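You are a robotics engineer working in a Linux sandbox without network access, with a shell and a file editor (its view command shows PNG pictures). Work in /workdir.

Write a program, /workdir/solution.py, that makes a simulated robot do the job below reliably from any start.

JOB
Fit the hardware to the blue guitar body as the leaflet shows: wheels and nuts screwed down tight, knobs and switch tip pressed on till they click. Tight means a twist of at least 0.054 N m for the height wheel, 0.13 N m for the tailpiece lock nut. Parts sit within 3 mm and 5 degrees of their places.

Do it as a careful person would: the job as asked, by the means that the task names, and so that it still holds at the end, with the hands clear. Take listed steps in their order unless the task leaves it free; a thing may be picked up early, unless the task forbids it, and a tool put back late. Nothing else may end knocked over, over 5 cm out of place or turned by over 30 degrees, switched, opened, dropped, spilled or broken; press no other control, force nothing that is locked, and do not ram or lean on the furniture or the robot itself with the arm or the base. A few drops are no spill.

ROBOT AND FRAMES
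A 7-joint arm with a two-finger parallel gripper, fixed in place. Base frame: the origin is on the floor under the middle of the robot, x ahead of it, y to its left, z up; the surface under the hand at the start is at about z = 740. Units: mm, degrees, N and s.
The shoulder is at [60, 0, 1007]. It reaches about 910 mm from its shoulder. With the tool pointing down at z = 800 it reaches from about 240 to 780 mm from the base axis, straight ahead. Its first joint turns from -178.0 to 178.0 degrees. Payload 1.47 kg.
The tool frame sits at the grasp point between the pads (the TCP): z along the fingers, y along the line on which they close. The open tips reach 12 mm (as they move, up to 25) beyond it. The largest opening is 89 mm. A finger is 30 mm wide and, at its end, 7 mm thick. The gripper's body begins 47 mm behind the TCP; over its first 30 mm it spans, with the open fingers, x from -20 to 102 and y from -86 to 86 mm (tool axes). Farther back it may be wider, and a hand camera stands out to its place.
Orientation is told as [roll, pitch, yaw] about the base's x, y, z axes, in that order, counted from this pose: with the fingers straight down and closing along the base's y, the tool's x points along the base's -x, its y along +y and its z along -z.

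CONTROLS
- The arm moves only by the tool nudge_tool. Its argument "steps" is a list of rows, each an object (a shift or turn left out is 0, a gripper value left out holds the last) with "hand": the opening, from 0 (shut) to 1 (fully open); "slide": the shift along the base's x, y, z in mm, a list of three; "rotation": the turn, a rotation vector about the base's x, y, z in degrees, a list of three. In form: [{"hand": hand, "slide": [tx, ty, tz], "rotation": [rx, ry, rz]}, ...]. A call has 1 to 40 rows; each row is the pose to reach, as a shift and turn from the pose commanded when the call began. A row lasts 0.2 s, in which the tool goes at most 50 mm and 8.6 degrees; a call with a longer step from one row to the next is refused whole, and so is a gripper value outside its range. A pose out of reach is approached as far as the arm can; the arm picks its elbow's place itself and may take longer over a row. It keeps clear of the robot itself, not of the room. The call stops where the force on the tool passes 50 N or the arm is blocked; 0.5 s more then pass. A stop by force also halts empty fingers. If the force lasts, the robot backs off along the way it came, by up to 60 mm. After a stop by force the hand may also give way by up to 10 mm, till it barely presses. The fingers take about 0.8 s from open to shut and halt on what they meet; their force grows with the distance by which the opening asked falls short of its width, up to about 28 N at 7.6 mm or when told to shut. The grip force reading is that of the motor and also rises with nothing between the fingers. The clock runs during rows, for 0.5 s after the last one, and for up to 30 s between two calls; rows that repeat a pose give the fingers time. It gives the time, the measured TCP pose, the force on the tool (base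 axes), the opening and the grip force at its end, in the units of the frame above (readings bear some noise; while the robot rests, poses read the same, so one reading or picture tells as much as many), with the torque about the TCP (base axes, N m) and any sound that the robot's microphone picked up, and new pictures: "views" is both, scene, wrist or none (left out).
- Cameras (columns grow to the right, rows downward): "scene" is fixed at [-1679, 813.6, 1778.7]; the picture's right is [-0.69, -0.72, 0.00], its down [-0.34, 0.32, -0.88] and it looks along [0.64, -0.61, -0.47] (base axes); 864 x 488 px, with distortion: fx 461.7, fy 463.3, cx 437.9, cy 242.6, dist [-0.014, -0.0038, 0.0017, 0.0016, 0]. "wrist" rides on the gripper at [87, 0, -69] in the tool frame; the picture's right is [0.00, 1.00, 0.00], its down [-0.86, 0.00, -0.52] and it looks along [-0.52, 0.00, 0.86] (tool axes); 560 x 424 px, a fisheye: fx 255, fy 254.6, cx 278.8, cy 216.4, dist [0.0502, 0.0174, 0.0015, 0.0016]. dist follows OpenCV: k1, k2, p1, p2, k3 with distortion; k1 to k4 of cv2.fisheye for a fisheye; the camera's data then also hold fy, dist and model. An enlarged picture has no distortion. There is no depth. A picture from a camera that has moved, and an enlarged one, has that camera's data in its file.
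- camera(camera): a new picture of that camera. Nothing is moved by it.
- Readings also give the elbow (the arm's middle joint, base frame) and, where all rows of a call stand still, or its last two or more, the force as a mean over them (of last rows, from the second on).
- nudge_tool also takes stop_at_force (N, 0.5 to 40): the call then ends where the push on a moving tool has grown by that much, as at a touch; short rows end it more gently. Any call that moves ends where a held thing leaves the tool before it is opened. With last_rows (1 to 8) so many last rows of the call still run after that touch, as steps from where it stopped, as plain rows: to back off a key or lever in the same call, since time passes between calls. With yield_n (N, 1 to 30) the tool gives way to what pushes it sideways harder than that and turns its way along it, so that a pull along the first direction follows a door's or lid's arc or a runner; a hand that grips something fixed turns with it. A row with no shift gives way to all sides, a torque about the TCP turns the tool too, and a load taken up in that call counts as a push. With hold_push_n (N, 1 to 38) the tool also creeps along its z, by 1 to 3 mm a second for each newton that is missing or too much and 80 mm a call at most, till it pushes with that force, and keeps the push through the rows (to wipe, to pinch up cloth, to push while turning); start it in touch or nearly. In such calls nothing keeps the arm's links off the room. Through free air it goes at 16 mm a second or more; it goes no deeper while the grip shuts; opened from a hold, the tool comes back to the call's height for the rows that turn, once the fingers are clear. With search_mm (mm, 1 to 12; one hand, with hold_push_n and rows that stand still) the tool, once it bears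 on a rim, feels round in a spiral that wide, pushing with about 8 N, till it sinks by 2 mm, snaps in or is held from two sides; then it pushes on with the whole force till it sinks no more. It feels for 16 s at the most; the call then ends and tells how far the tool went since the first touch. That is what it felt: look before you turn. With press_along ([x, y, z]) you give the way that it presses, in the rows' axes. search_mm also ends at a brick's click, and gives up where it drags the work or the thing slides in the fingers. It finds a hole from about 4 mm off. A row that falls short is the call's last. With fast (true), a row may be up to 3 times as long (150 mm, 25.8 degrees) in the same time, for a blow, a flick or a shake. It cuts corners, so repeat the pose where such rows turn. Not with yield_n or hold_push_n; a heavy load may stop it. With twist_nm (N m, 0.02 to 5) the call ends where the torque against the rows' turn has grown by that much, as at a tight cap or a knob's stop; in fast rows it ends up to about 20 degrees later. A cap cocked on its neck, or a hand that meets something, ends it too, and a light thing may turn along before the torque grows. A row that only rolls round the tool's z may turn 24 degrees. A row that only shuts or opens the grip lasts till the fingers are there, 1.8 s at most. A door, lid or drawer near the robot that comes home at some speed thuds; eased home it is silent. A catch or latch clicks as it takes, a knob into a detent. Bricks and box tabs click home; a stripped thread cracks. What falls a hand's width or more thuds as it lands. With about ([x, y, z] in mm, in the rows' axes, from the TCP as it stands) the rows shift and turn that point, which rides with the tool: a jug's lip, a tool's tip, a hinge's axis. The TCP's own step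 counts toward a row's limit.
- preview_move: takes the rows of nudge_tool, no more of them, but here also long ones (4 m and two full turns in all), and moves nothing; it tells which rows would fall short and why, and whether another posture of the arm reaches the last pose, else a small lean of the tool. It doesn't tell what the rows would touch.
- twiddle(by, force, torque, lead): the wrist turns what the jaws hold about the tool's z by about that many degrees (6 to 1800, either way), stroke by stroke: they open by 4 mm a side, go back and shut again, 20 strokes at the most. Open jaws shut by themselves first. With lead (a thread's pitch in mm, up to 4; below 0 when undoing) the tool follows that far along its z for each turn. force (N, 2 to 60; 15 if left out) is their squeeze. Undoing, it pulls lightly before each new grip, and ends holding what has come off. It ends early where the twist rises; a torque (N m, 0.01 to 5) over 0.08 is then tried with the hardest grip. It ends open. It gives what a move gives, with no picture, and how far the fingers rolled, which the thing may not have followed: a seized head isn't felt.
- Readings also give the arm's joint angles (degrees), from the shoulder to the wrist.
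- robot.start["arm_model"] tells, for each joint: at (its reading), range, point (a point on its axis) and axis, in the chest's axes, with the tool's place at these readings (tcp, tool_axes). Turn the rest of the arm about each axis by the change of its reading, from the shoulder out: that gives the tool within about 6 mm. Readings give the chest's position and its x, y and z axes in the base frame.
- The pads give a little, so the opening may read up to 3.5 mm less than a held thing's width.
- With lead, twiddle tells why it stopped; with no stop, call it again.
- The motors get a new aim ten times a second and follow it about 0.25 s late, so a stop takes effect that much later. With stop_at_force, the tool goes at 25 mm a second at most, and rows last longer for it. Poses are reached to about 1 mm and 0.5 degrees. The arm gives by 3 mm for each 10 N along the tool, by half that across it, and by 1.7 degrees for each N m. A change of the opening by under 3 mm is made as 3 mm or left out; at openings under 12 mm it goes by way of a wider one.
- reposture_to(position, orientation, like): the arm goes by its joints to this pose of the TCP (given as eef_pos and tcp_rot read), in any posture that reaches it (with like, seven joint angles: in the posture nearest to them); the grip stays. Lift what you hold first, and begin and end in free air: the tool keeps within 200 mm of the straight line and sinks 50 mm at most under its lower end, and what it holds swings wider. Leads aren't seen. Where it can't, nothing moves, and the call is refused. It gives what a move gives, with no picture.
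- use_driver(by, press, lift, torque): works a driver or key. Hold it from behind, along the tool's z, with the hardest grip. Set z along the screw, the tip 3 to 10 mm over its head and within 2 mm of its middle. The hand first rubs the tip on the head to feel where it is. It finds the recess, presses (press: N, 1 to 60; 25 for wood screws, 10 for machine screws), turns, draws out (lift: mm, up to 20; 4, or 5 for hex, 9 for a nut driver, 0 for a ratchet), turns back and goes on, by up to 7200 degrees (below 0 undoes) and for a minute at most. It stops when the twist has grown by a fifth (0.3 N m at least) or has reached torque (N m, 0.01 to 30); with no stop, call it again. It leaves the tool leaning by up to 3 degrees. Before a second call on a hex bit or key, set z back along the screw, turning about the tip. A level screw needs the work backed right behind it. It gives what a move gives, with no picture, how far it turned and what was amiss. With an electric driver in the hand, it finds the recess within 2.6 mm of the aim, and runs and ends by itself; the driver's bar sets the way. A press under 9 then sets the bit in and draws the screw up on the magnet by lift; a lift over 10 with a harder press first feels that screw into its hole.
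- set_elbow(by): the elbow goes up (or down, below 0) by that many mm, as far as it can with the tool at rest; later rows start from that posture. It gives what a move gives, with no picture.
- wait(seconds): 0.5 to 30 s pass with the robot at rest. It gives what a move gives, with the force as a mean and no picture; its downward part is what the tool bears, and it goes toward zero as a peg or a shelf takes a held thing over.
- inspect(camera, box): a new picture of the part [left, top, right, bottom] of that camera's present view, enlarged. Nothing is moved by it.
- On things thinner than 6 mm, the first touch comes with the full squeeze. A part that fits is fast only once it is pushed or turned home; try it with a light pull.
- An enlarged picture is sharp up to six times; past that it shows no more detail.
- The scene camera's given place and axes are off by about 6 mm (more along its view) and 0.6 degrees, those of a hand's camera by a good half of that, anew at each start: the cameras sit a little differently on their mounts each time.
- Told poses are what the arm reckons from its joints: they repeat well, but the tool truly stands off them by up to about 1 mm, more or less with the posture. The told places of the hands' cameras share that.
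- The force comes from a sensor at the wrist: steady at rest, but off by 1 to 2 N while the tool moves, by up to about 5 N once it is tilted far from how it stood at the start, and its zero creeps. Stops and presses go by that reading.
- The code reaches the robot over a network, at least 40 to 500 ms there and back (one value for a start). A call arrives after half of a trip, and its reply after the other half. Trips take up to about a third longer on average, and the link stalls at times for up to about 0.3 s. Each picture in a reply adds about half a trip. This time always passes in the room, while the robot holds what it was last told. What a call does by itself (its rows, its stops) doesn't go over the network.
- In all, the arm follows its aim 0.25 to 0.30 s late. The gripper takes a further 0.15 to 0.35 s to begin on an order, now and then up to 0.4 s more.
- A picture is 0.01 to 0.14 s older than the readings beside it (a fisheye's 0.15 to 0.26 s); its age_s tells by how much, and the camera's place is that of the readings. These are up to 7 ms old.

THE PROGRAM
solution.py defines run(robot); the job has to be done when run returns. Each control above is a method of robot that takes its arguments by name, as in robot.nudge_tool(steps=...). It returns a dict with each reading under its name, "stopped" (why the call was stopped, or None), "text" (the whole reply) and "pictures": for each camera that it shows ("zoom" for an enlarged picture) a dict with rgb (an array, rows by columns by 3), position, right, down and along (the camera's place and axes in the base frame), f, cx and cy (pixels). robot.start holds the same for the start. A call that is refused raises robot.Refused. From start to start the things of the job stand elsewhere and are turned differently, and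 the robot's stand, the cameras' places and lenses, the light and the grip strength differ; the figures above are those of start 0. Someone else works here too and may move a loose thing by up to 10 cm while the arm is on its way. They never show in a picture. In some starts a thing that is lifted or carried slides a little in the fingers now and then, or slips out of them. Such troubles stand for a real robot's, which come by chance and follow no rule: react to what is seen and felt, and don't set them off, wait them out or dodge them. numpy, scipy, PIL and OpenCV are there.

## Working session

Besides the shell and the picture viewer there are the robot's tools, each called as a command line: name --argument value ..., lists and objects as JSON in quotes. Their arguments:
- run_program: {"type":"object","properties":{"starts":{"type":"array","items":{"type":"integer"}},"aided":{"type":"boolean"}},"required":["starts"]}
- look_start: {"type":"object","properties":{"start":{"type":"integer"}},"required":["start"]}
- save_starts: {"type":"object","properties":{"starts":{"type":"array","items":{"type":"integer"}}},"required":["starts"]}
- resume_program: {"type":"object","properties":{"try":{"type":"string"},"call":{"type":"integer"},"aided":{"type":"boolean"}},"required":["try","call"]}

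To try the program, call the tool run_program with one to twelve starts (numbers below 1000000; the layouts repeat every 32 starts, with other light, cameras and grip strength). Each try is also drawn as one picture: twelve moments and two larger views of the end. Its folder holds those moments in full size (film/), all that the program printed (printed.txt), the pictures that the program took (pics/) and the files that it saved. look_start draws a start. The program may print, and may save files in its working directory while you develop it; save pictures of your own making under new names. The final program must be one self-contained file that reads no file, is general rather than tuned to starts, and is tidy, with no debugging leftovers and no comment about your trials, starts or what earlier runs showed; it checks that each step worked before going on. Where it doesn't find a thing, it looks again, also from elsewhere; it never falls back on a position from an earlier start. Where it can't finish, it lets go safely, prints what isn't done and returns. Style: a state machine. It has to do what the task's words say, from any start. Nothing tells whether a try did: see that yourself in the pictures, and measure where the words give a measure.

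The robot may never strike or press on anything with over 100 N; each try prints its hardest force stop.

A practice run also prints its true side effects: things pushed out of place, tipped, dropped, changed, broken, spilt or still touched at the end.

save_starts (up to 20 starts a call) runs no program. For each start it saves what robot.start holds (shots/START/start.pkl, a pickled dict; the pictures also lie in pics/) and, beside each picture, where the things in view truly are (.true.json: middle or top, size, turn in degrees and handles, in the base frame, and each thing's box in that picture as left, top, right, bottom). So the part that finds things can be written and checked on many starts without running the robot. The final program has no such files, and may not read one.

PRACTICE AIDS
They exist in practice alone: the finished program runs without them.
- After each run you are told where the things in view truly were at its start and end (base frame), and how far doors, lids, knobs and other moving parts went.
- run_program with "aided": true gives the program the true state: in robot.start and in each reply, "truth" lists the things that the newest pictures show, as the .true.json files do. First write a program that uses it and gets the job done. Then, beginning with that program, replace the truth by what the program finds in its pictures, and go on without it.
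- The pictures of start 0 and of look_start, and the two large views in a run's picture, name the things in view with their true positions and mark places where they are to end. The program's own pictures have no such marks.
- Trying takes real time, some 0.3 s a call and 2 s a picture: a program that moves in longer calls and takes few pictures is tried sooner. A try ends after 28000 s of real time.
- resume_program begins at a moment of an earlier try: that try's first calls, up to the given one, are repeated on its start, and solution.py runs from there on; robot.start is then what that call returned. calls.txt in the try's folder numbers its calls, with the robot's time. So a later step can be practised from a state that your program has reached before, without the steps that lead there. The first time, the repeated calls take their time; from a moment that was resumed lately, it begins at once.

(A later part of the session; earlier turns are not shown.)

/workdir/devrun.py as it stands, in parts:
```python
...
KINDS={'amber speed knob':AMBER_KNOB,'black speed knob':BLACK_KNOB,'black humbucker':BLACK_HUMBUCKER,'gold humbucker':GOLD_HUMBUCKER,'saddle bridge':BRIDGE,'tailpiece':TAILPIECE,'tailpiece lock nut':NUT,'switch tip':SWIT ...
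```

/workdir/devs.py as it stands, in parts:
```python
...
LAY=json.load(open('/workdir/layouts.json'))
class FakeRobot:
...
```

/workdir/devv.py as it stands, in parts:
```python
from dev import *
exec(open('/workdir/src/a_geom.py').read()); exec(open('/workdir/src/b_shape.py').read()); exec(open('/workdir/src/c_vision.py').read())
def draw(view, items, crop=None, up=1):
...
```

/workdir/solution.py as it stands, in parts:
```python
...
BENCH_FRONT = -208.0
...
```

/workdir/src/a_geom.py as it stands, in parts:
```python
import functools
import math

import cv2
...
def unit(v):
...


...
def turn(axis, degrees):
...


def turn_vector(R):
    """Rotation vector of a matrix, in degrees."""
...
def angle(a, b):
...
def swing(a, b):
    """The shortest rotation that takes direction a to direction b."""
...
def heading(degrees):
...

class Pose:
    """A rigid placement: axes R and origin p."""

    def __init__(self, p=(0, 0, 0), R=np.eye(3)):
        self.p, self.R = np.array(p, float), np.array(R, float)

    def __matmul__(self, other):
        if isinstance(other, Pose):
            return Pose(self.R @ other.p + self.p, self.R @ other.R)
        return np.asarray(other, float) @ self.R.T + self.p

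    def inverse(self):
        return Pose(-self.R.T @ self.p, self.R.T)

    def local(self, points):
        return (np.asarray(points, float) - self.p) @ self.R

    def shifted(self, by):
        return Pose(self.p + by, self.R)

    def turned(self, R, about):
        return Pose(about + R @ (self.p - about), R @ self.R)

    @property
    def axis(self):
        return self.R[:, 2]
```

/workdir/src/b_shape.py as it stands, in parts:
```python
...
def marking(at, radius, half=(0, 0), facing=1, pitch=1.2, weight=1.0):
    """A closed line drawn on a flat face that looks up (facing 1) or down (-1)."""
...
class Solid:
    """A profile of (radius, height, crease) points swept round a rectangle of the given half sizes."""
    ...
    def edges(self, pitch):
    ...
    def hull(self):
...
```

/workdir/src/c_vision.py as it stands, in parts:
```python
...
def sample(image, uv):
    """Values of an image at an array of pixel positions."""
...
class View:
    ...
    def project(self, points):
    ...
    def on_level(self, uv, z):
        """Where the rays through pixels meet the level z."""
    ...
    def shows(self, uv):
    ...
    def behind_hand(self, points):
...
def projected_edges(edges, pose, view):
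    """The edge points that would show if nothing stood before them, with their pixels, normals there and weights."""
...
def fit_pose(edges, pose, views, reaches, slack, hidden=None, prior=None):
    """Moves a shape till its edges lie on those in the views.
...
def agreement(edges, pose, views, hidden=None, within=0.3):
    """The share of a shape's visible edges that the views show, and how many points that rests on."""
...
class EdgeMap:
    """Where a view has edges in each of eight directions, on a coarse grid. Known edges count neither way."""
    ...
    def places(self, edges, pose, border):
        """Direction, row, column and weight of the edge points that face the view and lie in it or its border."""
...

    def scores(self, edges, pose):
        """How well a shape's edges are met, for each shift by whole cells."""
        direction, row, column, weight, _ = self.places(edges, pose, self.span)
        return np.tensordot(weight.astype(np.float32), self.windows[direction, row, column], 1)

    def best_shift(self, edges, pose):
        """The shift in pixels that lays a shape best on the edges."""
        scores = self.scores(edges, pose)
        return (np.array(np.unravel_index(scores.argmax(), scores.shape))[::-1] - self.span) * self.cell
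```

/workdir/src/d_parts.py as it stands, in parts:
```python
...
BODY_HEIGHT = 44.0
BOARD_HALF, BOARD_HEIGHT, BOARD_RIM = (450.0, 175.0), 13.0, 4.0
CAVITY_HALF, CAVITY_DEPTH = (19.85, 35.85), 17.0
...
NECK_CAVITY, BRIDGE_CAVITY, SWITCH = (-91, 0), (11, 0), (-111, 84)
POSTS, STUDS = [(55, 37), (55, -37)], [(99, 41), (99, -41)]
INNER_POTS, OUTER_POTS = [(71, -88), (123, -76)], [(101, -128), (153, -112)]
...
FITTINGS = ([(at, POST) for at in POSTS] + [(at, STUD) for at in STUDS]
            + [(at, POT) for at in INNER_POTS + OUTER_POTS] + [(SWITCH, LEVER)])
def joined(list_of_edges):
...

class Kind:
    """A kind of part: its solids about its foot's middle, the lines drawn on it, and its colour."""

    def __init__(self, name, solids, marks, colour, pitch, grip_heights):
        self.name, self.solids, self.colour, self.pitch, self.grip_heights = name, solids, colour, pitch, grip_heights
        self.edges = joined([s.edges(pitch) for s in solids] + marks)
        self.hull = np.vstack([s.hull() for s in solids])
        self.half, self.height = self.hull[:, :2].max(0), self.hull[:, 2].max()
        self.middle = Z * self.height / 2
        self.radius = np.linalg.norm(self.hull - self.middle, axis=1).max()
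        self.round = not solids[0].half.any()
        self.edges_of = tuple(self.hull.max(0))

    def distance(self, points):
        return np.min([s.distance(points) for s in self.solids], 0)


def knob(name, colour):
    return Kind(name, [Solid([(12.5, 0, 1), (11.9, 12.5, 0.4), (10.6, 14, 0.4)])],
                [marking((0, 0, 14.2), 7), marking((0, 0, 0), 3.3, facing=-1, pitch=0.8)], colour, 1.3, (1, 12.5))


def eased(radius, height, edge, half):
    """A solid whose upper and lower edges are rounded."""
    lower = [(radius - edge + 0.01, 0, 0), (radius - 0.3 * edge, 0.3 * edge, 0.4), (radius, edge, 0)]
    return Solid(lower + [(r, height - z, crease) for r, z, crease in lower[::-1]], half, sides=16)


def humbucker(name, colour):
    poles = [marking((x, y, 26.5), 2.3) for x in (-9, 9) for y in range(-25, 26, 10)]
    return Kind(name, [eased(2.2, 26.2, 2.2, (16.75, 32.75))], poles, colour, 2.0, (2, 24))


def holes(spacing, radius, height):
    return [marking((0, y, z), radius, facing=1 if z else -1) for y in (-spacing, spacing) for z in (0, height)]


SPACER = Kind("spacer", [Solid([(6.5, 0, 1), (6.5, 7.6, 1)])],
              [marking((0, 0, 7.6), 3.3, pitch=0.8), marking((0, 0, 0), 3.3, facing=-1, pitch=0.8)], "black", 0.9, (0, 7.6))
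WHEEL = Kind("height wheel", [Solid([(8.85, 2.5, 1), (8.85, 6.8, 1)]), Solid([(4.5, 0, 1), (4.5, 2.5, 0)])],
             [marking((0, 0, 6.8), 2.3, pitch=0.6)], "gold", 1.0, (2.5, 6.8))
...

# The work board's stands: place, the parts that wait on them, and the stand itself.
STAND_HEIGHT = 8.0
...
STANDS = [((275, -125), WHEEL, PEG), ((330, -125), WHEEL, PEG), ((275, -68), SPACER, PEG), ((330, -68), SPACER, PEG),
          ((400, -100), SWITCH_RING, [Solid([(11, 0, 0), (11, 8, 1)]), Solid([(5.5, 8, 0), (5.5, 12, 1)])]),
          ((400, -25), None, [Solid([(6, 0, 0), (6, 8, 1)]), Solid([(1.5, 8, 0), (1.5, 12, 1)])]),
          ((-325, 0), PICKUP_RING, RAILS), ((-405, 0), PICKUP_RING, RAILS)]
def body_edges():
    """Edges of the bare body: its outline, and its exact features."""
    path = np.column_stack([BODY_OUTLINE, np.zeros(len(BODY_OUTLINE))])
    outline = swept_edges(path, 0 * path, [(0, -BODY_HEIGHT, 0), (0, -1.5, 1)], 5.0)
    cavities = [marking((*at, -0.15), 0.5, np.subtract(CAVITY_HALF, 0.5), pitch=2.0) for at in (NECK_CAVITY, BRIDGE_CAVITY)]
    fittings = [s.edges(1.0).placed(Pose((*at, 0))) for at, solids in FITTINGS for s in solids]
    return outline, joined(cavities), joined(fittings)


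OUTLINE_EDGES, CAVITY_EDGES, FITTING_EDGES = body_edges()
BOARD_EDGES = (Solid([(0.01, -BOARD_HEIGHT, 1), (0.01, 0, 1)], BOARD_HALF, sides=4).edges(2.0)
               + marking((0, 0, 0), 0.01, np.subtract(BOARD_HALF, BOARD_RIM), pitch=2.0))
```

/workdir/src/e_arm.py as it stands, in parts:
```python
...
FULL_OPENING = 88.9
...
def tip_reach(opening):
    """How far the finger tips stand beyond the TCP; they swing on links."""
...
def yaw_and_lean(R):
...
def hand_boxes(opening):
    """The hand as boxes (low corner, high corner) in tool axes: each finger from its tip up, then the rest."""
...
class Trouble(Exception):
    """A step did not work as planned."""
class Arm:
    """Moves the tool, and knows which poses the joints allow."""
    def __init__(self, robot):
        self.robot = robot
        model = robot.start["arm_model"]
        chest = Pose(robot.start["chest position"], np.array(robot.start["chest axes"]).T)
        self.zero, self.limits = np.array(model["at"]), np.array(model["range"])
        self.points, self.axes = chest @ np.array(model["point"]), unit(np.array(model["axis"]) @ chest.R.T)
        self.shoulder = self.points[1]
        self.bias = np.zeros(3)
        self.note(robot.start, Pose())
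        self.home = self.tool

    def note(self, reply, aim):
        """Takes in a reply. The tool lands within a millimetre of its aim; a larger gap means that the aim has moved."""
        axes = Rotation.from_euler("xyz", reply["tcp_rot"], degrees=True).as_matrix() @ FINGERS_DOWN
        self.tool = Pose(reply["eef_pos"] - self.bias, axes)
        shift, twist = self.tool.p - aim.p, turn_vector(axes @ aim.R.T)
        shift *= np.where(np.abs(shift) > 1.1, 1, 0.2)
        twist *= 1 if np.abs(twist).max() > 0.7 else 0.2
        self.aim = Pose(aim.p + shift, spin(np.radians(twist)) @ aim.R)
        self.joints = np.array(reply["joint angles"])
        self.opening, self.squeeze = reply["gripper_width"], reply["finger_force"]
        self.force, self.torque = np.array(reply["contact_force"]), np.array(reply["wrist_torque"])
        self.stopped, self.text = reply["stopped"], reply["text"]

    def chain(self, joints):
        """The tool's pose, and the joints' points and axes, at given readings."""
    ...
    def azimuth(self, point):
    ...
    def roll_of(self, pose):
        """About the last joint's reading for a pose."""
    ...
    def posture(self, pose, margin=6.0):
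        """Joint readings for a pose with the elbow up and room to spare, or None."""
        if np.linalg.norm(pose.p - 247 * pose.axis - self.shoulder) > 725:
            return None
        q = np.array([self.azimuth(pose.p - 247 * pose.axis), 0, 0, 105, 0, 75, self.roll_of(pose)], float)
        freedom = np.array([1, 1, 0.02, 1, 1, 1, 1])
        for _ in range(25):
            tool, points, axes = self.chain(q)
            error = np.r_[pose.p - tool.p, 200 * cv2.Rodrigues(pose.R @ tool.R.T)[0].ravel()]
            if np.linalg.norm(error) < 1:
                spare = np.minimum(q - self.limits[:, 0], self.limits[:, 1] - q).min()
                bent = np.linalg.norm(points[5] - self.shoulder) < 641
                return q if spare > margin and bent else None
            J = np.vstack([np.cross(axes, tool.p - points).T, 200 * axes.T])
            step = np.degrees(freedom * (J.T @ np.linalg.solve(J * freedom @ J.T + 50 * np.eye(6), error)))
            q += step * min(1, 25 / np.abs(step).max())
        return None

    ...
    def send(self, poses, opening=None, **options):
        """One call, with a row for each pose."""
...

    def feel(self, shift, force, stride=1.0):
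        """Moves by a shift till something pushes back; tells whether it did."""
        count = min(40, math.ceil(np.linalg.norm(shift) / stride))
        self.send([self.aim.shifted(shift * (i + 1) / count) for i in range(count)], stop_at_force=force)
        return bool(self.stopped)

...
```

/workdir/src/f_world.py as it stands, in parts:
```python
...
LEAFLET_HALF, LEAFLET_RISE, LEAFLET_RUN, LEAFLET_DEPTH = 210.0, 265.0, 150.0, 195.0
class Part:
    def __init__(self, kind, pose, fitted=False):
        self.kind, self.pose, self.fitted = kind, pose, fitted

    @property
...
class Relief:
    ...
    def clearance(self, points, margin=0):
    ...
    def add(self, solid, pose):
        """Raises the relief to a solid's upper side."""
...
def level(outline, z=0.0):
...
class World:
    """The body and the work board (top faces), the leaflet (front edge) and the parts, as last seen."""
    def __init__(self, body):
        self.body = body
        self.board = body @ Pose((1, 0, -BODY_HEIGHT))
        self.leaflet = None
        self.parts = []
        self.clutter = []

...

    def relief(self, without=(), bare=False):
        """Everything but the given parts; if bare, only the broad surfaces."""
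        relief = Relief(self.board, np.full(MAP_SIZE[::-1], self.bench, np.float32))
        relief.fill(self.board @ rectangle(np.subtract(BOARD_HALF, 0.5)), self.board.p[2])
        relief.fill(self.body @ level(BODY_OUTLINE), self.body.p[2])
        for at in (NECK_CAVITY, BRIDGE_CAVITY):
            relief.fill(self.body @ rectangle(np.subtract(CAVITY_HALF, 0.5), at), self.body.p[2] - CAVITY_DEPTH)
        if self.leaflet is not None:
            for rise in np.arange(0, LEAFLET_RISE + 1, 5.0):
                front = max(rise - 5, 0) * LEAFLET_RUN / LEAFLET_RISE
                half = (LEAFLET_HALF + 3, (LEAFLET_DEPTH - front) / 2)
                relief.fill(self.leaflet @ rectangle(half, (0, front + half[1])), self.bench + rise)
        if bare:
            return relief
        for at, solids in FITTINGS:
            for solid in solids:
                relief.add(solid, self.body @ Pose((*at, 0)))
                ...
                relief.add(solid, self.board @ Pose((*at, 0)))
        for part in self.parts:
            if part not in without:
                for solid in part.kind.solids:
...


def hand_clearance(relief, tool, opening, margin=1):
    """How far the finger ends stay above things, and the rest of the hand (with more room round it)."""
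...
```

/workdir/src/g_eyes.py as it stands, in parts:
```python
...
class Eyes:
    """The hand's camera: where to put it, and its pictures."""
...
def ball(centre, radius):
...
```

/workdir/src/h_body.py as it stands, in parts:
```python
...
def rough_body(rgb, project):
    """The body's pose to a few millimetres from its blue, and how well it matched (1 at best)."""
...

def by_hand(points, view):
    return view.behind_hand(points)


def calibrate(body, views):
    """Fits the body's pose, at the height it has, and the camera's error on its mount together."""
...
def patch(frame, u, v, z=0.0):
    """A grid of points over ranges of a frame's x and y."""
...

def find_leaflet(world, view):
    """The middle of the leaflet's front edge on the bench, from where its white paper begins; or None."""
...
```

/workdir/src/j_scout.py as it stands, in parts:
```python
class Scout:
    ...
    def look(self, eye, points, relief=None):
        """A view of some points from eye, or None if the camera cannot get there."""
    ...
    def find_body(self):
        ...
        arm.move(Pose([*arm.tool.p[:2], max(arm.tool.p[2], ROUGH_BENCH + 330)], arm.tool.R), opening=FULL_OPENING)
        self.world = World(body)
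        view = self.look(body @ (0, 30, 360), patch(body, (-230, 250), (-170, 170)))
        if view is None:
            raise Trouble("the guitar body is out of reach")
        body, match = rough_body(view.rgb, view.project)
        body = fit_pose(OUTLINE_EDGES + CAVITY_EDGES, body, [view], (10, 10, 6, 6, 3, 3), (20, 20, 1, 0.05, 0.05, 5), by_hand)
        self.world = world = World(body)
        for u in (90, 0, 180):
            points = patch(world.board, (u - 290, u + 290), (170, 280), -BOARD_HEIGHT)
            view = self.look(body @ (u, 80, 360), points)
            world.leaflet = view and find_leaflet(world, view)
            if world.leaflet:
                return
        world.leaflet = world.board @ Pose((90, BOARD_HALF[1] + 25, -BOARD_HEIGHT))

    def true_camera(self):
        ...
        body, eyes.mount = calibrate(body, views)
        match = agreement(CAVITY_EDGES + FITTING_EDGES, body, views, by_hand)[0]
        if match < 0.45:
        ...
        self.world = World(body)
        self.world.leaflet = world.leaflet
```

```bash
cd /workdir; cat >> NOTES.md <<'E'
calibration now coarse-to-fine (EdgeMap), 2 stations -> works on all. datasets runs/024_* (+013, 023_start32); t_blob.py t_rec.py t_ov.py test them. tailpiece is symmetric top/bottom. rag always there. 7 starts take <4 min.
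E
python3 - <<'E'
s=open('src/d_parts.py').read()
a=s.index('class Kind'); b=s.index('# The work board')
s=s[:a]+'''class Kind:
    """A kind of part: its solids about its foot's middle, the lines drawn on it, and how it is held.

    pitch: spacing of its edge points; yellow: whether it is amber, brass or gold;
    waist: height at which the jaws meet it; tips: height of the finger tips when it is held upright.
    """

    def __init__(self, name, solids, marks, pitch, waist, tips, yellow=False):
        self.name, self.solids, self.pitch, self.waist, self.tips, self.yellow = name, solids, pitch, waist, tips, yellow
        self.edges = joined([s.edges(pitch) for s in solids] + marks)
        self.hull = np.vstack([s.hull() for s in solids])
        self.half, self.height = self.hull[:, :2].max(0), self.hull[:, 2].max()
        self.middle = Z * self.height / 2
        self.radius = np.linalg.norm(self.hull - self.middle, axis=1).max()
        self.round = not solids[0].half.any()

    def distance(self, points):
        return np.min([s.distance(points) for s in self.solids], 0)


def eased(radius, height, edge, half):
    """A solid whose upper and lower edges are rounded."""
    lower = [(radius - edge + 0.01, 0, 0), (radius - 0.3 * edge, 0.3 * edge, 0.4), (radius, edge, 0)]
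    return Solid(lower + [(r, height - z, crease) for r, z, crease in lower[::-1]], half, sides=16)


def bore(radius, height=0.0, y=0.0):
    """The mouth of a hole, in a part's foot or at a height in its top."""
    return marking((0, y, height), radius, facing=1 if height else -1, pitch=0.8 if y == 0 else 1.2)


def bores(spacing, radius, height):
    return [bore(radius, z, y) for y in (-spacing, spacing) for z in (0, height)]


def knob(name, yellow):
    return Kind(name, [Solid([(12.5, 0, 1), (11.9, 12.5, 0.4), (10.6, 14, 0.4)])],
                [marking((0, 0, 14.2), 7), bore(3.3)], 1.3, 6.5, 3.0, yellow)


def humbucker(name, yellow):
    poles = [marking((x, y, 26.5), 2.3) for x in (-9, 9) for y in range(-25, 26, 10)]
    return Kind(name, [eased(2.2, 26.2, 2.2, (16.75, 32.75))], poles, 2.0, 13, 15, yellow)


SADDLES = [Solid([(0.1, 10.1, 0), (0.1, 13.3, 0.7)], (1.2, 4.1), (0, 10.4 * (i - 2.5), 0), 4) for i in range(6)]
SPACER = Kind("spacer", [Solid([(6.5, 0, 1), (6.5, 7.6, 1)])], [bore(3.3), bore(3.3, 7.6)], 0.9, 3.8, 1.0)
WHEEL = Kind("height wheel", [Solid([(8.85, 2.5, 1), (8.85, 6.8, 1)]), Solid([(4.5, 0, 1), (4.5, 2.5, 0)])],
             [bore(2.3), bore(2.3, 6.8)], 1.0, 4.6, 1.3, yellow=True)
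TAILPIECE = Kind("tailpiece", [eased(8.9, 11, 1.0, (0, 41))], bores(41, 3.8, 11), 2.0, 5.5, 1.5)
BRIDGE = Kind("bridge", [eased(6.4, 10.1, 0.7, (0, 36.6)), *SADDLES], bores(37, 2.6, 10.1), 1.8, 5, 1.3)
NUT = Kind("lock nut", [Solid([(8.35, 0, 1), (8.35, 9, 0.5), (7.7, 9.1, 0), (7.6, 10.3, 0), (7, 11, 1)])],
           [bore(3.2)], 1.0, 4.8, 2.2)
BLACK_HUMBUCKER, GOLD_HUMBUCKER = humbucker("black humbucker", False), humbucker("gold humbucker", True)
PICKUP_RING = Kind("pickup ring", [Solid([(2, 0, 1), (2, 6.7, 1)], (21, 43.5))],
                   [marking((0, 0, z), 0.01, (19.5, 35.4), 1 if z else -1, 2.0) for z in (0, 6.7)], 2.0, 3.3, 0.8)
AMBER_KNOB, BLACK_KNOB = knob("amber knob", True), knob("black knob", False)
SWITCH_RING = Kind("switch ring", [Solid([(17, 0, 0.3), (17, 1.6, 1)])], [bore(6.5), bore(6.5, 1.6)], 1.5, 0.8, -2.0)
SWITCH_TIP = Kind("switch tip", [Solid([(3.85, 0, 1), (5, 11.2, 0), (4, 14.8, 0), (1.8, 16, 0)])], [bore(2.1)], 0.7, 9.5, 4.0)

# Kinds of the same shape, and the kinds that are the same either way up.
SHAPES = [[SPACER], [WHEEL], [NUT], [SWITCH_TIP], [SWITCH_RING], [AMBER_KNOB, BLACK_KNOB],
          [TAILPIECE], [BRIDGE], [PICKUP_RING], [GOLD_HUMBUCKER, BLACK_HUMBUCKER]]
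REVERSIBLE = [SPACER, TAILPIECE, PICKUP_RING, SWITCH_RING]


class Step(NamedTuple):
    """A part's place, and the heights of its foot over the body: clear of its pin or rim, caught on it, and home."""
    kind: Kind
    at: tuple
    clear: float
    caught: float
    home: float
    lead: float = 0.0
    torque: float = 0.0
    clicks: bool = False


# In the leaflet's order.
STEPS = [*(Step(SPACER, at, 26, 23.5, 0) for at in STUDS),
         *(Step(WHEEL, at, 19, 16.5, 0, lead=0.7, torque=0.085) for at in POSTS),
         Step(TAILPIECE, (99, 0), 26, 23, 7.6),
         Step(BRIDGE, (55, 0), 19, 16, 6.8),
         *(Step(NUT, at, 26, 24.9, 18.5, lead=1.0, torque=0.19) for at in STUDS),
         Step(BLACK_HUMBUCKER, BRIDGE_CAVITY, 0, -3.5, -CAVITY_DEPTH),
         Step(GOLD_HUMBUCKER, NECK_CAVITY, 0, -3.5, -CAVITY_DEPTH),
         *(Step(PICKUP_RING, at, 9.5, 6.5, 0) for at in (BRIDGE_CAVITY, NECK_CAVITY)),
         *(Step(AMBER_KNOB, at, 11, 8.5, 2.4, clicks=True) for at in INNER_POTS),
         *(Step(BLACK_KNOB, at, 11, 8.5, 2.4, clicks=True) for at in OUTER_POTS),
         Step(SWITCH_RING, SWITCH, 22, 4, 0),
         Step(SWITCH_TIP, SWITCH, 22, 19.5, 13, clicks=True)]

'''+s[b:]
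s=s.replace("BOARD_HALF, BOARD_HEIGHT, BOARD_RIM = (450.0, 175.0), 13.0, 4.0","BOARD_HALF, BOARD_HEIGHT, BOARD_RIM, BENCH_FRONT = (450.0, 175.0), 13.0, 4.0, -210.0")
s=s.replace("OUTLINE_EDGES, CAVITY_EDGES, FITTING_EDGES = body_edges()","OUTLINE_EDGES, EXACT_EDGES = body_edges()").replace("return outline, joined(cavities), joined(fittings)","return outline, joined(cavities + fittings)")
open('src/d_parts.py','w').write(s)
for f in ('h_body','j_scout'):
    s=open(f'src/{f}.py').read()
    s=s.replace("CAVITY_EDGES + FITTING_EDGES","EXACT_EDGES").replace("OUTLINE_EDGES + CAVITY_EDGES","OUTLINE_EDGES + EXACT_EDGES")
    open(f'src/{f}.py','w').write(s)
s=open('src/a_geom.py').read()
s=s.replace("import functools\nimport math\n","import enum\nimport functools\nimport math\nfrom typing import NamedTuple\n")
s=s.replace('''class Pose:''','''def plan_distance(a, b):
    return np.linalg.norm((np.asarray(a) - b)[..., :2], axis=-1)


class Pose:''')
open('src/a_geom.py','w').write(s)

s=open('src/f_world.py').read()
s=s.replace('''    def __init__(self, kind, pose, fitted=False):
        self.kind, self.pose, self.fitted = kind, pose, fitted
''','''    """A part where it was last seen, or is thought to be; views: the close views that its pose rests on."""

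    def __init__(self, kind, pose, views=()):
        self.kind, self.pose, self.views, self.fitted = kind, pose, list(views), False

    def hides(self, points, eye):
        way = points[:, None] + unit(eye - points)[:, None] * np.arange(1, 70, 1.5)[:, None]
        return (self.kind.distance(self.pose.local(way)) < 0.7).any(1)
''')
s=s.replace('''    def relief(self, without=(), bare=False):
        """Everything but the given parts; if bare, only the broad surfaces."""''','''    def move_body(self, body):
        for part in self.parts:
            if part.fitted:
                part.pose = body @ self.body.inverse() @ part.pose
        self.body = body

    def ground(self):
        """The relief of the broad surfaces alone."""
        return self.relief(self.parts, pins=False)

    def relief(self, without=(), pins=True):
        """Everything but the given parts, with or without the body's fittings and the board's stands."""''')
a=s.index("        if bare:"); b=s.index("        for part in self.parts:\n            if part not in")
s=s[:a]+'''        fixtures = [(self.body, at, solids) for at, solids in FITTINGS] + [(self.board, at, solids) for at, _, solids in STANDS]
        for frame, at, solids in fixtures if pins else ():
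            for solid in solids:
                relief.add(solid, frame @ Pose((*at, 0)))
'''+s[b:]
s=s.replace("self.bench, np.float32))","self.bench, np.float32))").replace('''def hand_clearance''','''def behind(*things):
    """Tells which points a view does not show, as the hand or one of the things (reliefs, parts) is in the way."""
    def hidden(points, view):
        return np.any([view.behind_hand(points), *(thing.hides(points, view.camera.p) for thing in things)], 0)
    return hidden


def hand_clearance''')
open('src/f_world.py','w').write(s)
s=open('src/h_body.py').read()
s=s.replace('''def by_hand(points, view):
    return view.behind_hand(points)


''','').replace('by_hand','behind()')
open('src/h_body.py','w').write(s)
s=open('src/j_scout.py').read().replace('by_hand','behind()')
open('src/j_scout.py','w').write(s)
E
cat > src/i_find.py <<'E'
# ---------------------------------------------------------------- telling the parts

GRID = 2.0
SMALL = 20.0


def unexplained(world, view, middle, half, on_body):
    """The places round a point of the board's frame where a view shows edges that nothing known accounts for."""
    relief = world.relief()
    u, v = (np.arange(m - half, m + half, GRID) for m in middle)
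    local = level(np.dstack(np.meshgrid(u, v)).reshape(-1, 2))
    points = world.board @ local
    ground = world.ground().at(points)
    points[:, 2] = ground + 3
    uv = view.project(points)
    limit = np.maximum(ground if on_body else 0, world.board.p[2]) + 1
    free = view.shows(uv) & (relief.at(points, 2) < limit) & (world.leaflet.local(points)[:, 1] * (np.abs(local[:, 0] - 90) < 270) < 0.001)
    free[free] = ~behind(relief)(points[free], view)
    free = cv2.erode(free.reshape(len(v), len(u)).astype(np.uint8), np.ones((5, 5), np.uint8), borderValue=1)
    strength = sample(EdgeMap(view, 2, 0, [(BOARD_EDGES, world.board)]).maps.max(0), uv / 2)
    marks = free * ((strength > 0.25) & (local[:, 1] > BENCH_FRONT + 1)).reshape(free.shape)
    return points[cv2.morphologyEx(marks, cv2.MORPH_OPEN, np.ones((3, 3), np.uint8), borderValue=0).ravel() > 0]


def likeliest_cluster(points):
    """Of the groups of points that hang together, the middle and radius of the one most like a part; or None."""
    if len(points) == 0:
        return None
    cells = np.rint((points[:, :2] - points[:, :2].min(0)) / GRID).astype(int)
    image = np.zeros(cells.max(0) + 1, np.uint8)
    image[tuple(cells.T)] = 1
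    count, labels = cv2.connectedComponents(cv2.dilate(image, np.ones((3, 3), np.uint8)))
    best = (0, None)
    for label in range(1, count):
        group = points[labels[tuple(cells.T)] == label]
        middle, radius = cv2.minEnclosingCircle(group[:, :2].astype(np.float32))
        rank = min(len(group), 2 * radius ** 2) * (1 if radius < 62 else 0.001)
        if radius >= 62:
            middle, radius = group[plan_distance(group[:, :2], middle).argmax(), :2], 50
        if len(group) > 10 and rank > best[0]:
            best = (rank, (np.array([*middle, np.median(group[:, 2])]), radius))
    return best[1]


def resting_axes(kind, slopes):
    """The ways a part may lie; one that is not round lies on a face, level or on one of the slopes (rotations)."""
    if kind.round:
        return [turn(heading(a), tilt) for tilt in np.arange(9) * 22.5
                for a in np.linspace(0, 360, 1 + int(23 * math.sin(math.radians(tilt))), endpoint=False)]
    sweeps = ((0, 180), (90, 180)) if kind in REVERSIBLE else ((0, 180), (90, 360), (180, 180))
    return [slope @ turn(Z, yaw) @ turn(Y, roll)
            for slope in slopes for roll, sweep in sweeps for yaw in np.arange(0, sweep, 200 / kind.half[1])]


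def slopes_near(world, spot, radius):
    """Level, and the tilts of a thing that leans on an edge of the board or on what stands on the body."""
    local = world.board.local(spot)
    if local[2] > BOARD_HEIGHT:
        return [np.eye(3)] + [turn(heading(a), 16) for a in range(0, 360, 60)]
    downhill = [world.board.R[:, k] * np.sign(local[k]) for k in (0, 1) if abs(abs(local[k]) - BOARD_HALF[k]) < radius]
    return [np.eye(3)] + [turn(np.cross(Z, way), tilt) for way in downhill for tilt in (12, 24, 36)]


def looks_yellow(kind, pose, views):
    colours = []
    for view in views:
        points, centre = projected_edges(kind.edges, pose, view)[0], pose @ kind.middle
        uv = view.project(centre + 0.85 * (points - centre))
        colours.append(sample(view.rgb, uv[view.shows(uv)]).astype(float))
    red, _, blue = np.vstack([*colours, np.zeros((1, 3))]).T
    return np.percentile((red - blue) / (red + blue + 20), 70) > 0.23


def match(kind, pose, views, hidden):
    """The share of a part's edges that views show, and the length of edge that this rests on."""
    share, count = agreement(kind.edges, pose, views, hidden, 0.25 + kind.radius / 200)
    return share, count * kind.pitch / len(views)


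def settle(world, kind, pose, views, hidden):
    """A part at a pose that fits the views: the right way up if either will do, and level if it nearly is."""
    outward = unit((pose.p - world.board.p) * [1, 1, 0])
    if kind in REVERSIBLE and pose.axis @ (Z + 0.4 * outward) < 0:
        pose = pose.turned(turn(pose.R[:, 1], 180), pose @ kind.middle)
    if angle(pose.axis, Z) < 5:
        pose = pose.turned(swing(pose.axis, Z), pose @ kind.middle)
        pose = fit_pose(kind.edges, pose, views, (0.7, 0.5, 0.5), (2, 2, 2, 0.01, 0.01, 2), hidden)
    return Part(kind, pose, views)


def refine(kind, pose, views, hidden):
    reaches = [min(reach, max(kind.radius / 6, 2)) for reach in (4, 4, 3, 3, 2, 2, 1.2, 1.2, 0.7, 0.5, 0.5)]
    return fit_pose(kind.edges, pose, views, reaches, (4, 4, 4, 15, 15, 15), hidden)


def recognise(world, views, spot, reach, shapes):
    """The part, of one of the shapes, that views show within reach of a spot; or None."""
    ground, hidden = world.ground(), behind(world.relief(pins=False))
    levels = np.r_[ground.at(ball(spot, 14)), world.relief().at(spot)]
    spot = np.array([*spot[:2], (levels.min() + levels.max()) / 2])
    across, up = np.linspace(-reach, reach, 41), np.linspace(-1, 1, 15) * (np.ptp(levels) / 2 + 1.5)
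    offsets = np.stack(np.meshgrid(across, across, up), -1).reshape(-1, 3)
    maps, lookups = [], []
    for view in views:
        cells = np.rint((view.project(spot + offsets) - view.project(spot)) / 4).astype(int)
        maps.append(EdgeMap(view, 4, np.abs(cells).max(), [(BOARD_EDGES, world.board)]))
        lookups.append((cells + maps[-1].span) @ [1, 2 * maps[-1].span + 1])
    best = (0, None, None)
    for kinds in shapes:
        kind, guesses, tried = kinds[0], [], []
        for R in resting_axes(kind, slopes_near(world, spot, kind.radius)):
            pose = Pose(spot - R @ kind.middle - Z * ((kind.hull - kind.middle) @ R[2]).min(), R)
            scores = sum(m.scores(kind.edges, pose).ravel()[lookup] for m, lookup in zip(maps, lookups))
            guesses.append((scores.max(), pose.shifted(offsets[scores.argmax()])))
        for _, pose in sorted(guesses, key=lambda guess: -guess[0])[:60]:
            if sum(angle(pose.axis, axis) < 50 for axis in tried) > 3:
                continue
            tried.append(pose.axis)
            pose = refine(kind, pose, views, hidden)
            share, length = match(kind, pose, views, hidden)
            merit = (share - 0.3) * length * (0.7 if kind is BRIDGE and pose.axis[2] < -0.5 else 1)
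            taken = any(part.kind.distance(part.pose.local(pose @ kind.middle)) < 0 for part in world.parts)
            if merit > best[0] and share > 0.45 and not taken and ground.clearance(pose @ kind.hull) > -3.5:
                named = [k for k in kinds if k.yellow == looks_yellow(kind, pose, views)]
                best = (merit, named[0], pose) if named else best
    merit, kind, pose = best
    return settle(world, kind, pose, views, hidden) if kind and merit > 1.2 * kind.radius else None


def follow(edges, pose, view, search, slack, hidden):
    """Fits a shape to one view, first looking for it up to search mm aside. Gives its pose and the share of edges met."""
    scale = view.scale(pose.p)
    shift = EdgeMap(view, 3, math.ceil(search * scale / 3)).best_shift(edges, pose, hidden)
    guess = pose.shifted(view.on_level(view.project(pose.p) + shift, pose.p[2]) - pose.p)
    fits = [fit_pose(edges, start, [view], (1.5, 1.2, 0.8, 0.5, 0.5), slack, hidden) for start in (pose, guess)]
    shares = [agreement(edges, fit, [view], hidden, 0.35)[0] for fit in fits]
    better = int(shares[1] > 1.15 * shares[0])
    return fits[better], shares[better]


E
python3 - <<'E'
s=open('/workdir/src/c_vision.py').read()
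s=s.replace('''    def scores(self, edges, pose):
        """How well a shape's edges are met, for each shift by whole cells."""
        direction, row, column, weight, _ = self.places(edges, pose, self.span)
''','''    def scores(self, edges, pose, hidden=None):
        """How well a shape's edges are met, for each shift by whole cells."""
        direction, row, column, weight, points = self.places(edges, pose, self.span)
        if hidden is not None:
            weight = weight * ~hidden(points, self.view)
''').replace("def best_shift(self, edges, pose):","def best_shift(self, edges, pose, hidden=None):").replace("scores = self.scores(edges, pose)","scores = self.scores(edges, pose, hidden)")
open('/workdir/src/c_vision.py','w').write(s)

s=open('/workdir/src/i_find.py').read()
s=s.replace(''' & (world.leaflet.local(points)[:, 1] * (np.abs(local[:, 0] - 90) < 270) < 0.001)
''','''
    along, back = world.leaflet.local(points)[:, :2].T
    free &= (np.abs(along) > LEAFLET_HALF + 10) | (back < -6)
''')
open('/workdir/src/i_find.py','w').write(s)

s=open('/workdir/src/j_scout.py').read()
s=s.rstrip('\n')+'''

    def find_leaflet(self):
        world = self.world
        for u in (90, 0, 180):
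            view = self.look(world.body @ (u, 80, 360), patch(world.board, (u - 290, u + 290), (170, 280), -BOARD_HEIGHT))
            leaflet = view and leaflet_edge(world, view)
            if leaflet:
                return leaflet
        return world.board @ Pose((90, BOARD_HALF[1] + 25, -BOARD_HEIGHT))

    def follow_body(self):
        """Looks at the body again, as it may have been moved."""
        world = self.world
        view = self.look(world.body @ (0, 20, 330), patch(world.body, (-300, 300), (-220, 220)))
        if view is None:
            raise Trouble("the guitar body is out of reach")
        rough, share = rough_body(view.rgb, view.project)
        moved = share > 0.4 and plan_distance(rough @ (200, 0, 0), world.body @ (200, 0, 0)) + plan_distance(rough.p, world.body.p) > 20
        body = Pose([*rough.p[:2], world.body.p[2]], rough.R) if moved else world.body
        slack = (20, 20, 0.01, 0.01, 0.01, 5)
        world.move_body(fit_pose(OUTLINE_EDGES, body, [view], (12, 12, 8, 6, 4, 3, 2), slack, behind()))
        views = [self.look(world.body @ (u, v, 220), patch(world.body, (u - 70, u + 70), (v - 70, v + 70))) for u, v in ((-60, 25), (105, -45))]
        hidden = behind(world.relief(pins=False))
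        world.move_body(fit_pose(EXACT_EDGES, world.body, [v for v in views if v], (3, 3, 2, 2, 1, 1, 0.6), slack, hidden))

    def views_round(self, centre, radius, without=()):
        """Close views of a place from three sides, steeper where something is in the way."""
        relief, views = self.world.relief(), []
        others, first = self.world.relief(without, pins=False), yaw_and_lean(self.arm.tool.R)[0]
        rim = np.array([centre + heading(a) * 8 for a in range(0, 360, 45)])
        for side in (0, 120, 240):
            for aside, up in ((75, 185), (50, 195), (25, 200), (0, 215), (-40, 240)):
                eye = centre + heading(first + side) * aside + Z * up
                view = (aside <= 0 or others.hides(rim, eye).mean() < 0.4) and self.look(eye, ball(centre, radius), relief)
                if view:
                    views.append(view)
                    break
        return views

    def examine(self, spot, size):
        """The part at a spot where something of about a size (radius) lies, or None."""
        small = size < SMALL
        views = self.views_round(spot + Z * (3 if small else 7), 32 if small else 75)
        shapes = [kinds for kinds in SHAPES if (kinds[0].radius < SMALL or not small)]
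        part = recognise(self.world, views, spot, 12 if small else 32, shapes) if len(views) > 1 else None
        if part and not small and part.kind.radius < SMALL:
            return self.examine(part.centre - Z * 3, part.kind.radius)
        return part

    def locate(self, part):
        """Looks closely at a part that is thought to lie at its pose. Gives it as it is seen, or None."""
        world, kind = self.world, part.kind
        views = self.views_round(part.centre, kind.radius + 20, [part])
        world.parts.remove(part)
        if len(views) < 2:
            return None
        hidden = behind(world.relief(pins=False))
        pose = refine(kind, part.pose, views, hidden)
        if match(kind, pose, views, hidden)[0] > 0.6 and angle(pose.axis, Z) < 5 and kind.yellow == looks_yellow(kind, pose, views):
            found = settle(world, kind, pose, views, hidden)
        else:
            found = recognise(world, views, part.centre, 20, [[kind]])
        if found:
            world.parts.append(found)
        return found

    def search(self, zones, on_body, enough):
        """Looks over zones (middles in the board's frame), then examines what shows there till enough() holds."""
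        world, marks, views = self.world, [np.zeros((0, 3))], []
        for u, v in zones:
            points = patch(world.board, (u - ZONE_HALF, u + ZONE_HALF), (max(v - ZONE_HALF, BENCH_FRONT - 20), v + ZONE_HALF))
            for nearer in (1, 0.8, 0.6):
                view = self.look(world.board @ (u * nearer, v * nearer, 300), points)
                if view:
                    views.append(((u, v), view))
                    break
        hidden = behind(world.relief())
        world.board = fit_pose(BOARD_EDGES, world.board, [view for _, view in views], (3, 2, 1), (1, 1, 0.01, 0.001, 0.001, 0.1), hidden)
        marks = np.vstack(marks + [unexplained(world, view, middle, ZONE_HALF, on_body) for middle, view in views])
        world.clutter = marks
        for _ in range(30):
            cluster = likeliest_cluster(marks)
            if cluster is None or enough():
                break
            spot, size = cluster
            part = self.examine(spot, size)
            if part:
                world.parts.append(part)
                outline = cv2.convexHull((part.pose @ part.kind.hull)[:, :2].astype(np.float32))
                marks = marks[[cv2.pointPolygonTest(outline, (x, y), True) < -0.6 * part.kind.height - 4 for x, y, _ in marks]]
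                world.clutter = marks
            else:
                marks = marks[plan_distance(marks, spot) > size + 1]
        return enough()


'''
s=s.replace('''        self.world = world = World(body)
        for u in (90, 0, 180):
            points = patch(world.board, (u - 290, u + 290), (170, 280), -BOARD_HEIGHT)
            view = self.look(body @ (u, 80, 360), points)
            world.leaflet = view and find_leaflet(world, view)
            if world.leaflet:
                return
        world.leaflet = world.board @ Pose((90, BOARD_HALF[1] + 25, -BOARD_HEIGHT))
''','''        self.world = World(body)
        self.world.leaflet = self.find_leaflet()
''')
s=s.replace('''        self.world.leaflet = world.leaflet
''','''        self.world.leaflet = world.leaflet
        self.world.leaflet = self.find_leaflet()
''')
s=s.replace("OUTLINE_EDGES + EXACT_EDGES, body","OUTLINE_EDGES, body")
s='''ZONE_HALF = 125.0
NEAR_ZONES = [(180, -105), (390, -105), (390, 105), (180, 105), (-190, 105), (-400, 105), (-400, -105), (-190, -105)]
FAR_ZONES = [(0, -105), (0, 105), (580, -105), (580, 105), (-590, 105), (-590, -105)]


'''+s
open('/workdir/src/j_scout.py','w').write(s)
s=open('/workdir/src/h_body.py').read().replace("def find_leaflet(","def leaflet_edge(")
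open('/workdir/src/h_body.py','w').write(s)
s=open('/workdir/src/f_world.py').read().replace("self.clutter = []","self.clutter = np.zeros((0, 3))")
open('/workdir/src/f_world.py','w').write(s)

s=open('/workdir/src/e_arm.py').read()
a=s.index("    def feel(")
s=s[:a]+'''    def feel(self, shift, force, stride=1.0, twist=0.0, about=None):
        """Moves by a shift till something pushes back; tells whether it did. twist: degrees about an upright through a point."""
        count = int(np.clip(math.ceil(np.linalg.norm(shift) / stride), 1, 40))
        shares = (np.arange(count) + 1) / count
        about = self.aim.p if about is None else about
        self.send([self.aim.turned(turn(Z, twist * s), about).shifted(shift * s) for s in shares], stop_at_force=force)
        return bool(self.stopped)

    def twiddle(self, **options):
        self.note(self.robot.twiddle(**options), self.aim)


'''
s=s.replace('''        self.stopped, self.text = reply["stopped"], reply["text"]
''','''        self.stopped = reply["stopped"]
        self.clicks += any(line.startswith("heard") and ("snap" in line or "click" in line) for line in reply["text"].splitlines())
''').replace("        self.bias = np.zeros(3)\n","        self.bias, self.clicks = np.zeros(3), 0\n")
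s=s.replace("return q if spare > margin and bent else None","return q if spare > margin and bent and q[5] > 12 else None")
open('/workdir/src/e_arm.py','w').write(s)
E
cat > src/k_plan.py <<'E'
# ---------------------------------------------------------------- choosing grasps and places

STANDOFF = 32.0
OFFSETS = np.array([(x, 0, -depth) for x in (-12, -9, -5, 0, 5, 9, 12) for depth in (4, 5, 6.5, 8, 11, 14)], float)


class Grasp(NamedTuple):
    """The tool's pose, the opening on the way in, the part's width, and its pose in the shut jaws."""
    tool: Pose
    opening: float
    width: float
    held: Pose


def pinches(part):
    """Ways to close the jaws on a part: their line, the part's line that comes to lie on it, the width, and a cost."""
    kind, pose = part.kind, part.pose
    if kind.round:
        level_line = unit(np.cross(Z, pose.axis) + 1e-6 * X)
        lines = [turn(pose.axis, a) @ level_line for a in range(0, 360, 15)]
        return [(line, line, 2 * kind.half[0], 60 * abs(line[2])) for line in lines if abs(line[2]) < 0.55]
    ways = []
    for line, width in zip([*pose.R.T, *-pose.R.T], [*2 * kind.half, kind.height] * 2):
        if width < 72 and abs(line[2]) < 0.65:
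            ways.append((line, line, width, 30 * abs(line[2]) + 0.1 * width))
            skewed = [turn(Z, skew) @ unit(line * [1, 1, 0]) for skew in (0, 20, -20, 40, -40) if width < 20]
            ways += [(jaws, line, width, 12 + 1.2 * angle(jaws, line)) for jaws in skewed]
    return ways


def ways_down(kind, axes, width):
    """For a part with the given axes in the tool: the directions in the tool that could point down to set it down.

    Each comes with its cost, which is least if the part then falls the way it is wanted, and with how far
    the hand reaches below the part if that is held at the middle of the finger tips.
    """
    boxes = hand_boxes(width + 6) - Z * tip_reach(width)
    foot = -axes[:, 2]
    leans = np.unique(np.minimum(np.arange(0, 73, 6), angle(Z, foot)))
    downs = np.array([turn(np.cross(Z, foot) + 1e-6 * Y, lean) @ Z for lean in leans])
    lowest = np.maximum(downs[:, None] * boxes[:, 0], downs[:, None] * boxes[:, 1]).sum(2)
    lowest[:, 10:] += 10
    overhang = lowest.max(1) + 0.8 - ((kind.hull - Z * kind.waist) @ axes.T @ downs.T).max(0)
    x, y, z = (downs @ axes).T
    tilt = np.degrees(np.arctan2(np.hypot(x, y) if kind.round else np.abs(x), -z))
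    tipping = math.degrees(math.atan2(kind.half[0], kind.middle[2])) - (0 if kind.round else 4)
    on_side = 100 + 0.8 * np.abs(tilt - 85) + 100 * (tilt > 168 - tipping)
    cost = on_side if kind is SWITCH_TIP else np.where(tilt < tipping - (12 if kind.round else 3), tilt ** 2 / 60, on_side)
    cost += 0.2 * leans + (0 if kind.round else 300 * (np.abs(y) > 0.5))
    return downs, cost, overhang


class Planner:
    """Chooses how to take a part, and how to hold it at its place or to set it down."""

    def __init__(self, arm, eyes, world):
        self.arm, self.eyes, self.world = arm, eyes, world

    def room_for(self, relief, tool, opening, standoff=STANDOFF):
        """Whether hand and wrist are clear at a pose and on the way in along the fingers, and the joints allow it."""
        way = [tool.shifted(-tool.axis * back) for back in np.linspace(0, standoff, 5)]
        if any(hand_clearance(relief, pose, opening) < 0.5 for pose in way):
            return False
        joints = self.arm.posture(tool, 15)
        if joints is None or abs(self.arm.roll_of(tool)) > 155 or self.arm.posture(way[-1].shifted(Z * 40), 8) is None:
            return False
        points = self.arm.chain(joints)[1]
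        links = np.vstack([np.linspace(points[3], points[5], 6), points[6:]])
        return relief.clearance(links, 60) > 62 and plan_distance(tool.p, self.arm.shoulder) > 200

    def grasp(self, part, relief, axes, line, width, offset):
        """The grasp with the part's waist at an offset from the middle of the finger tips, if there is room for it."""
        waist = part.pose @ (Z * part.kind.waist)
        tool = Pose(waist - axes @ (offset + self.eyes.grip_offset + Z * tip_reach(width)), axes)
        x, y, z = (tool.local(part.pose @ part.kind.edges.point) - self.eyes.grip_offset).T
        needed = 2 * np.abs(y[(np.abs(x) < 19) & (z < tip_reach(width) + 3)]).max(initial=width / 2)
        for spare in (9, 5):
            if needed + spare < FULL_OPENING and self.room_for(relief, tool, needed + spare) and hand_clearance(relief, tool, width) > 0.5:
                return Grasp(tool, needed + spare, width, tool.inverse() @ part.pose.turned(swing(line, axes[:, 1]), waist))
        return None

    def approaches(self, part, shunned):
        """Tool axes for each way of taking a part, with the part's line and width and a cost. shunned: axes that failed."""
        for jaws, line, width, cost in pinches(part):
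            for pitch in range(-70, 71, 5 if part.kind is SWITCH_TIP else 10):
                fingers = turn(jaws, pitch) @ unit(jaws * jaws[2] - Z)
                axes = np.column_stack([np.cross(jaws, fingers), jaws, fingers])
                probe = Pose(part.centre - 20 * fingers, axes)
                if np.linalg.norm(probe.p - 247 * fingers - self.arm.shoulder) < 735:
                    failed = sum(np.linalg.norm(turn_vector(axes @ R.T)) < 25 for R in shunned)
                    yield axes, line, width, cost + 0.3 * abs(pitch) + 0.06 * abs(self.arm.roll_of(probe)) + 40 * failed

    def direct_grasp(self, part, step, shunned):
        """A grasp with which the part can go straight to its place, or None."""
        kind, relief, choices = part.kind, self.world.relief([part]), []
        for axes, line, width, cost in self.approaches(part, shunned):
            lean = angle(axes[:, 2], -part.pose.axis)
            if lean < 0.5 and part.pose.axis[2] > 0.999 and angle(line, axes[:, 1]) < 0.5:
                choices += [(cost + 30 * up, axes, line, width, Z * (kind.tips + up - kind.waist)) for up in (0, 0.7, 1.5, 2.9)]
            elif lean < 38 and kind is SWITCH_TIP:
                choices += [(cost + 0.5 * lean + grip_cost(offset), axes, line, width, offset) for offset in OFFSETS]
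        for _, *choice in sorted(choices, key=lambda choice: choice[0])[:600]:
            grasp = self.grasp(part, relief, *choice)
            if grasp and self.hold_at(step, grasp, relief):
                return grasp
        return None

    def hold_at(self, step, grasp, relief):
        """The part's pose at its place, turned so that the hand has room there; or None."""
        choices = []
        for yaw in range(0, 360, 15 if step.kind.round else 180):
            goal = self.world.body @ Pose((*step.at, step.caught - (4 if step.kind is SWITCH_TIP else 0)), turn(Z, yaw))
            tool = goal @ grasp.held.inverse()
            choices.append((abs(self.arm.roll_of(tool)) + 0.3 * np.linalg.norm(turn_vector(tool.R @ grasp.tool.R.T)), goal, tool))
        for _, goal, tool in sorted(choices, key=lambda choice: choice[0]):
            sweep = (-TWIST / 2, 0, TWIST / 2) if step.kind.round else (0,)
            if all(self.room_for(relief, tool.turned(turn(Z, a), goal.p), grasp.width + 1, 0) for a in sweep):
                return goal
        return None

    def staging_grasp(self, part, shunned):
        """A grasp with which the part can be set down nearer to upright and within easy reach, or None."""
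        relief, choices = self.world.relief([part]), []
        for axes, line, width, cost in self.approaches(part, shunned):
            downs, down_cost, overhang = ways_down(part.kind, axes.T @ swing(line, axes[:, 1]) @ part.pose.R, width)
            total = (down_cost[:, None] + drop_cost(overhang[:, None] - downs @ OFFSETS.T)).min(0)
            choices += [(cost + more + grip_cost(offset), axes, line, width, offset) for more, offset in zip(total, OFFSETS)]
        for _, *choice in sorted(choices, key=lambda choice: choice[0])[:6000]:
            grasp = self.grasp(part, relief, *choice)
            if grasp and self.staging_pose(part.kind, grasp, relief):
                return grasp
        return None

    def staging_pose(self, kind, grasp, relief):
        """The tool's pose in which to let a held part go over a free place of the board, or None."""
        waist = grasp.held @ (Z * kind.waist)
        downs, cost, overhang = ways_down(kind, grasp.held.R, grasp.width)
        drop = overhang - downs @ (waist - Z * tip_reach(grasp.width))
        for i in np.argsort(cost + drop_cost(drop))[:3]:
            height = self.world.board.p[2] + max(drop[i], 0) + ((grasp.held @ kind.hull - waist) @ downs[i]).max()
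            for spot in self.free_spots(relief, kind, grasp.tool.p):
                choices = []
                for yaw in range(0, 360, 20):
                    R = turn(Z, yaw) @ swing(downs[i], -Z)
                    tool = Pose(np.array([*spot[:2], height]) - R @ waist, R)
                    outward = heading(self.arm.azimuth(spot))
                    mouth = angle(-(tool @ grasp.held).axis, outward) if kind is SWITCH_TIP else 0
                    choices.append((abs(self.arm.roll_of(tool)) + 3 * mouth, tool))
                for _, tool in sorted(choices, key=lambda choice: choice[0]):
                    if self.room_for(relief, tool, grasp.width + 6):
                        return tool
        return None

    def free_spots(self, relief, kind, near):
        """A few roomy places on the board within easy reach, the best first."""
        board = self.world.board
        u, v = np.arange(-450, 451, 5.0), np.arange(-175, 176, 5.0)
        points = board @ level(np.dstack(np.meshgrid(u, v)).reshape(-1, 2))
        free = (np.abs(relief.at(points, 3) - board.p[2]) < 0.5).reshape(len(v), len(u))
        free[[0, -1]] = free[:, [0, -1]] = False
        cells = np.rint((board.local(self.world.clutter)[:, :2] - [u[0], v[0]]) / 5).astype(int)
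        free[np.clip(cells[:, 1], 0, len(v) - 1), np.clip(cells[:, 0], 0, len(u) - 1)] = False
        room = 5 * cv2.distanceTransform(free.astype(np.uint8), cv2.DIST_L2, 5).ravel() - kind.radius
        reach = plan_distance(points, self.arm.shoulder)
        by_body = relief.at(points, 60) > self.world.body.p[2] - 1
        cost = 0.03 * plan_distance(points, near) - np.minimum(room, 45) + 0.2 * np.maximum(np.abs(reach - 480) - 100, 0) + 15 * by_body
        cost[(room < 3) | (reach < 290) | (reach > 680)] = np.inf
        spots = []
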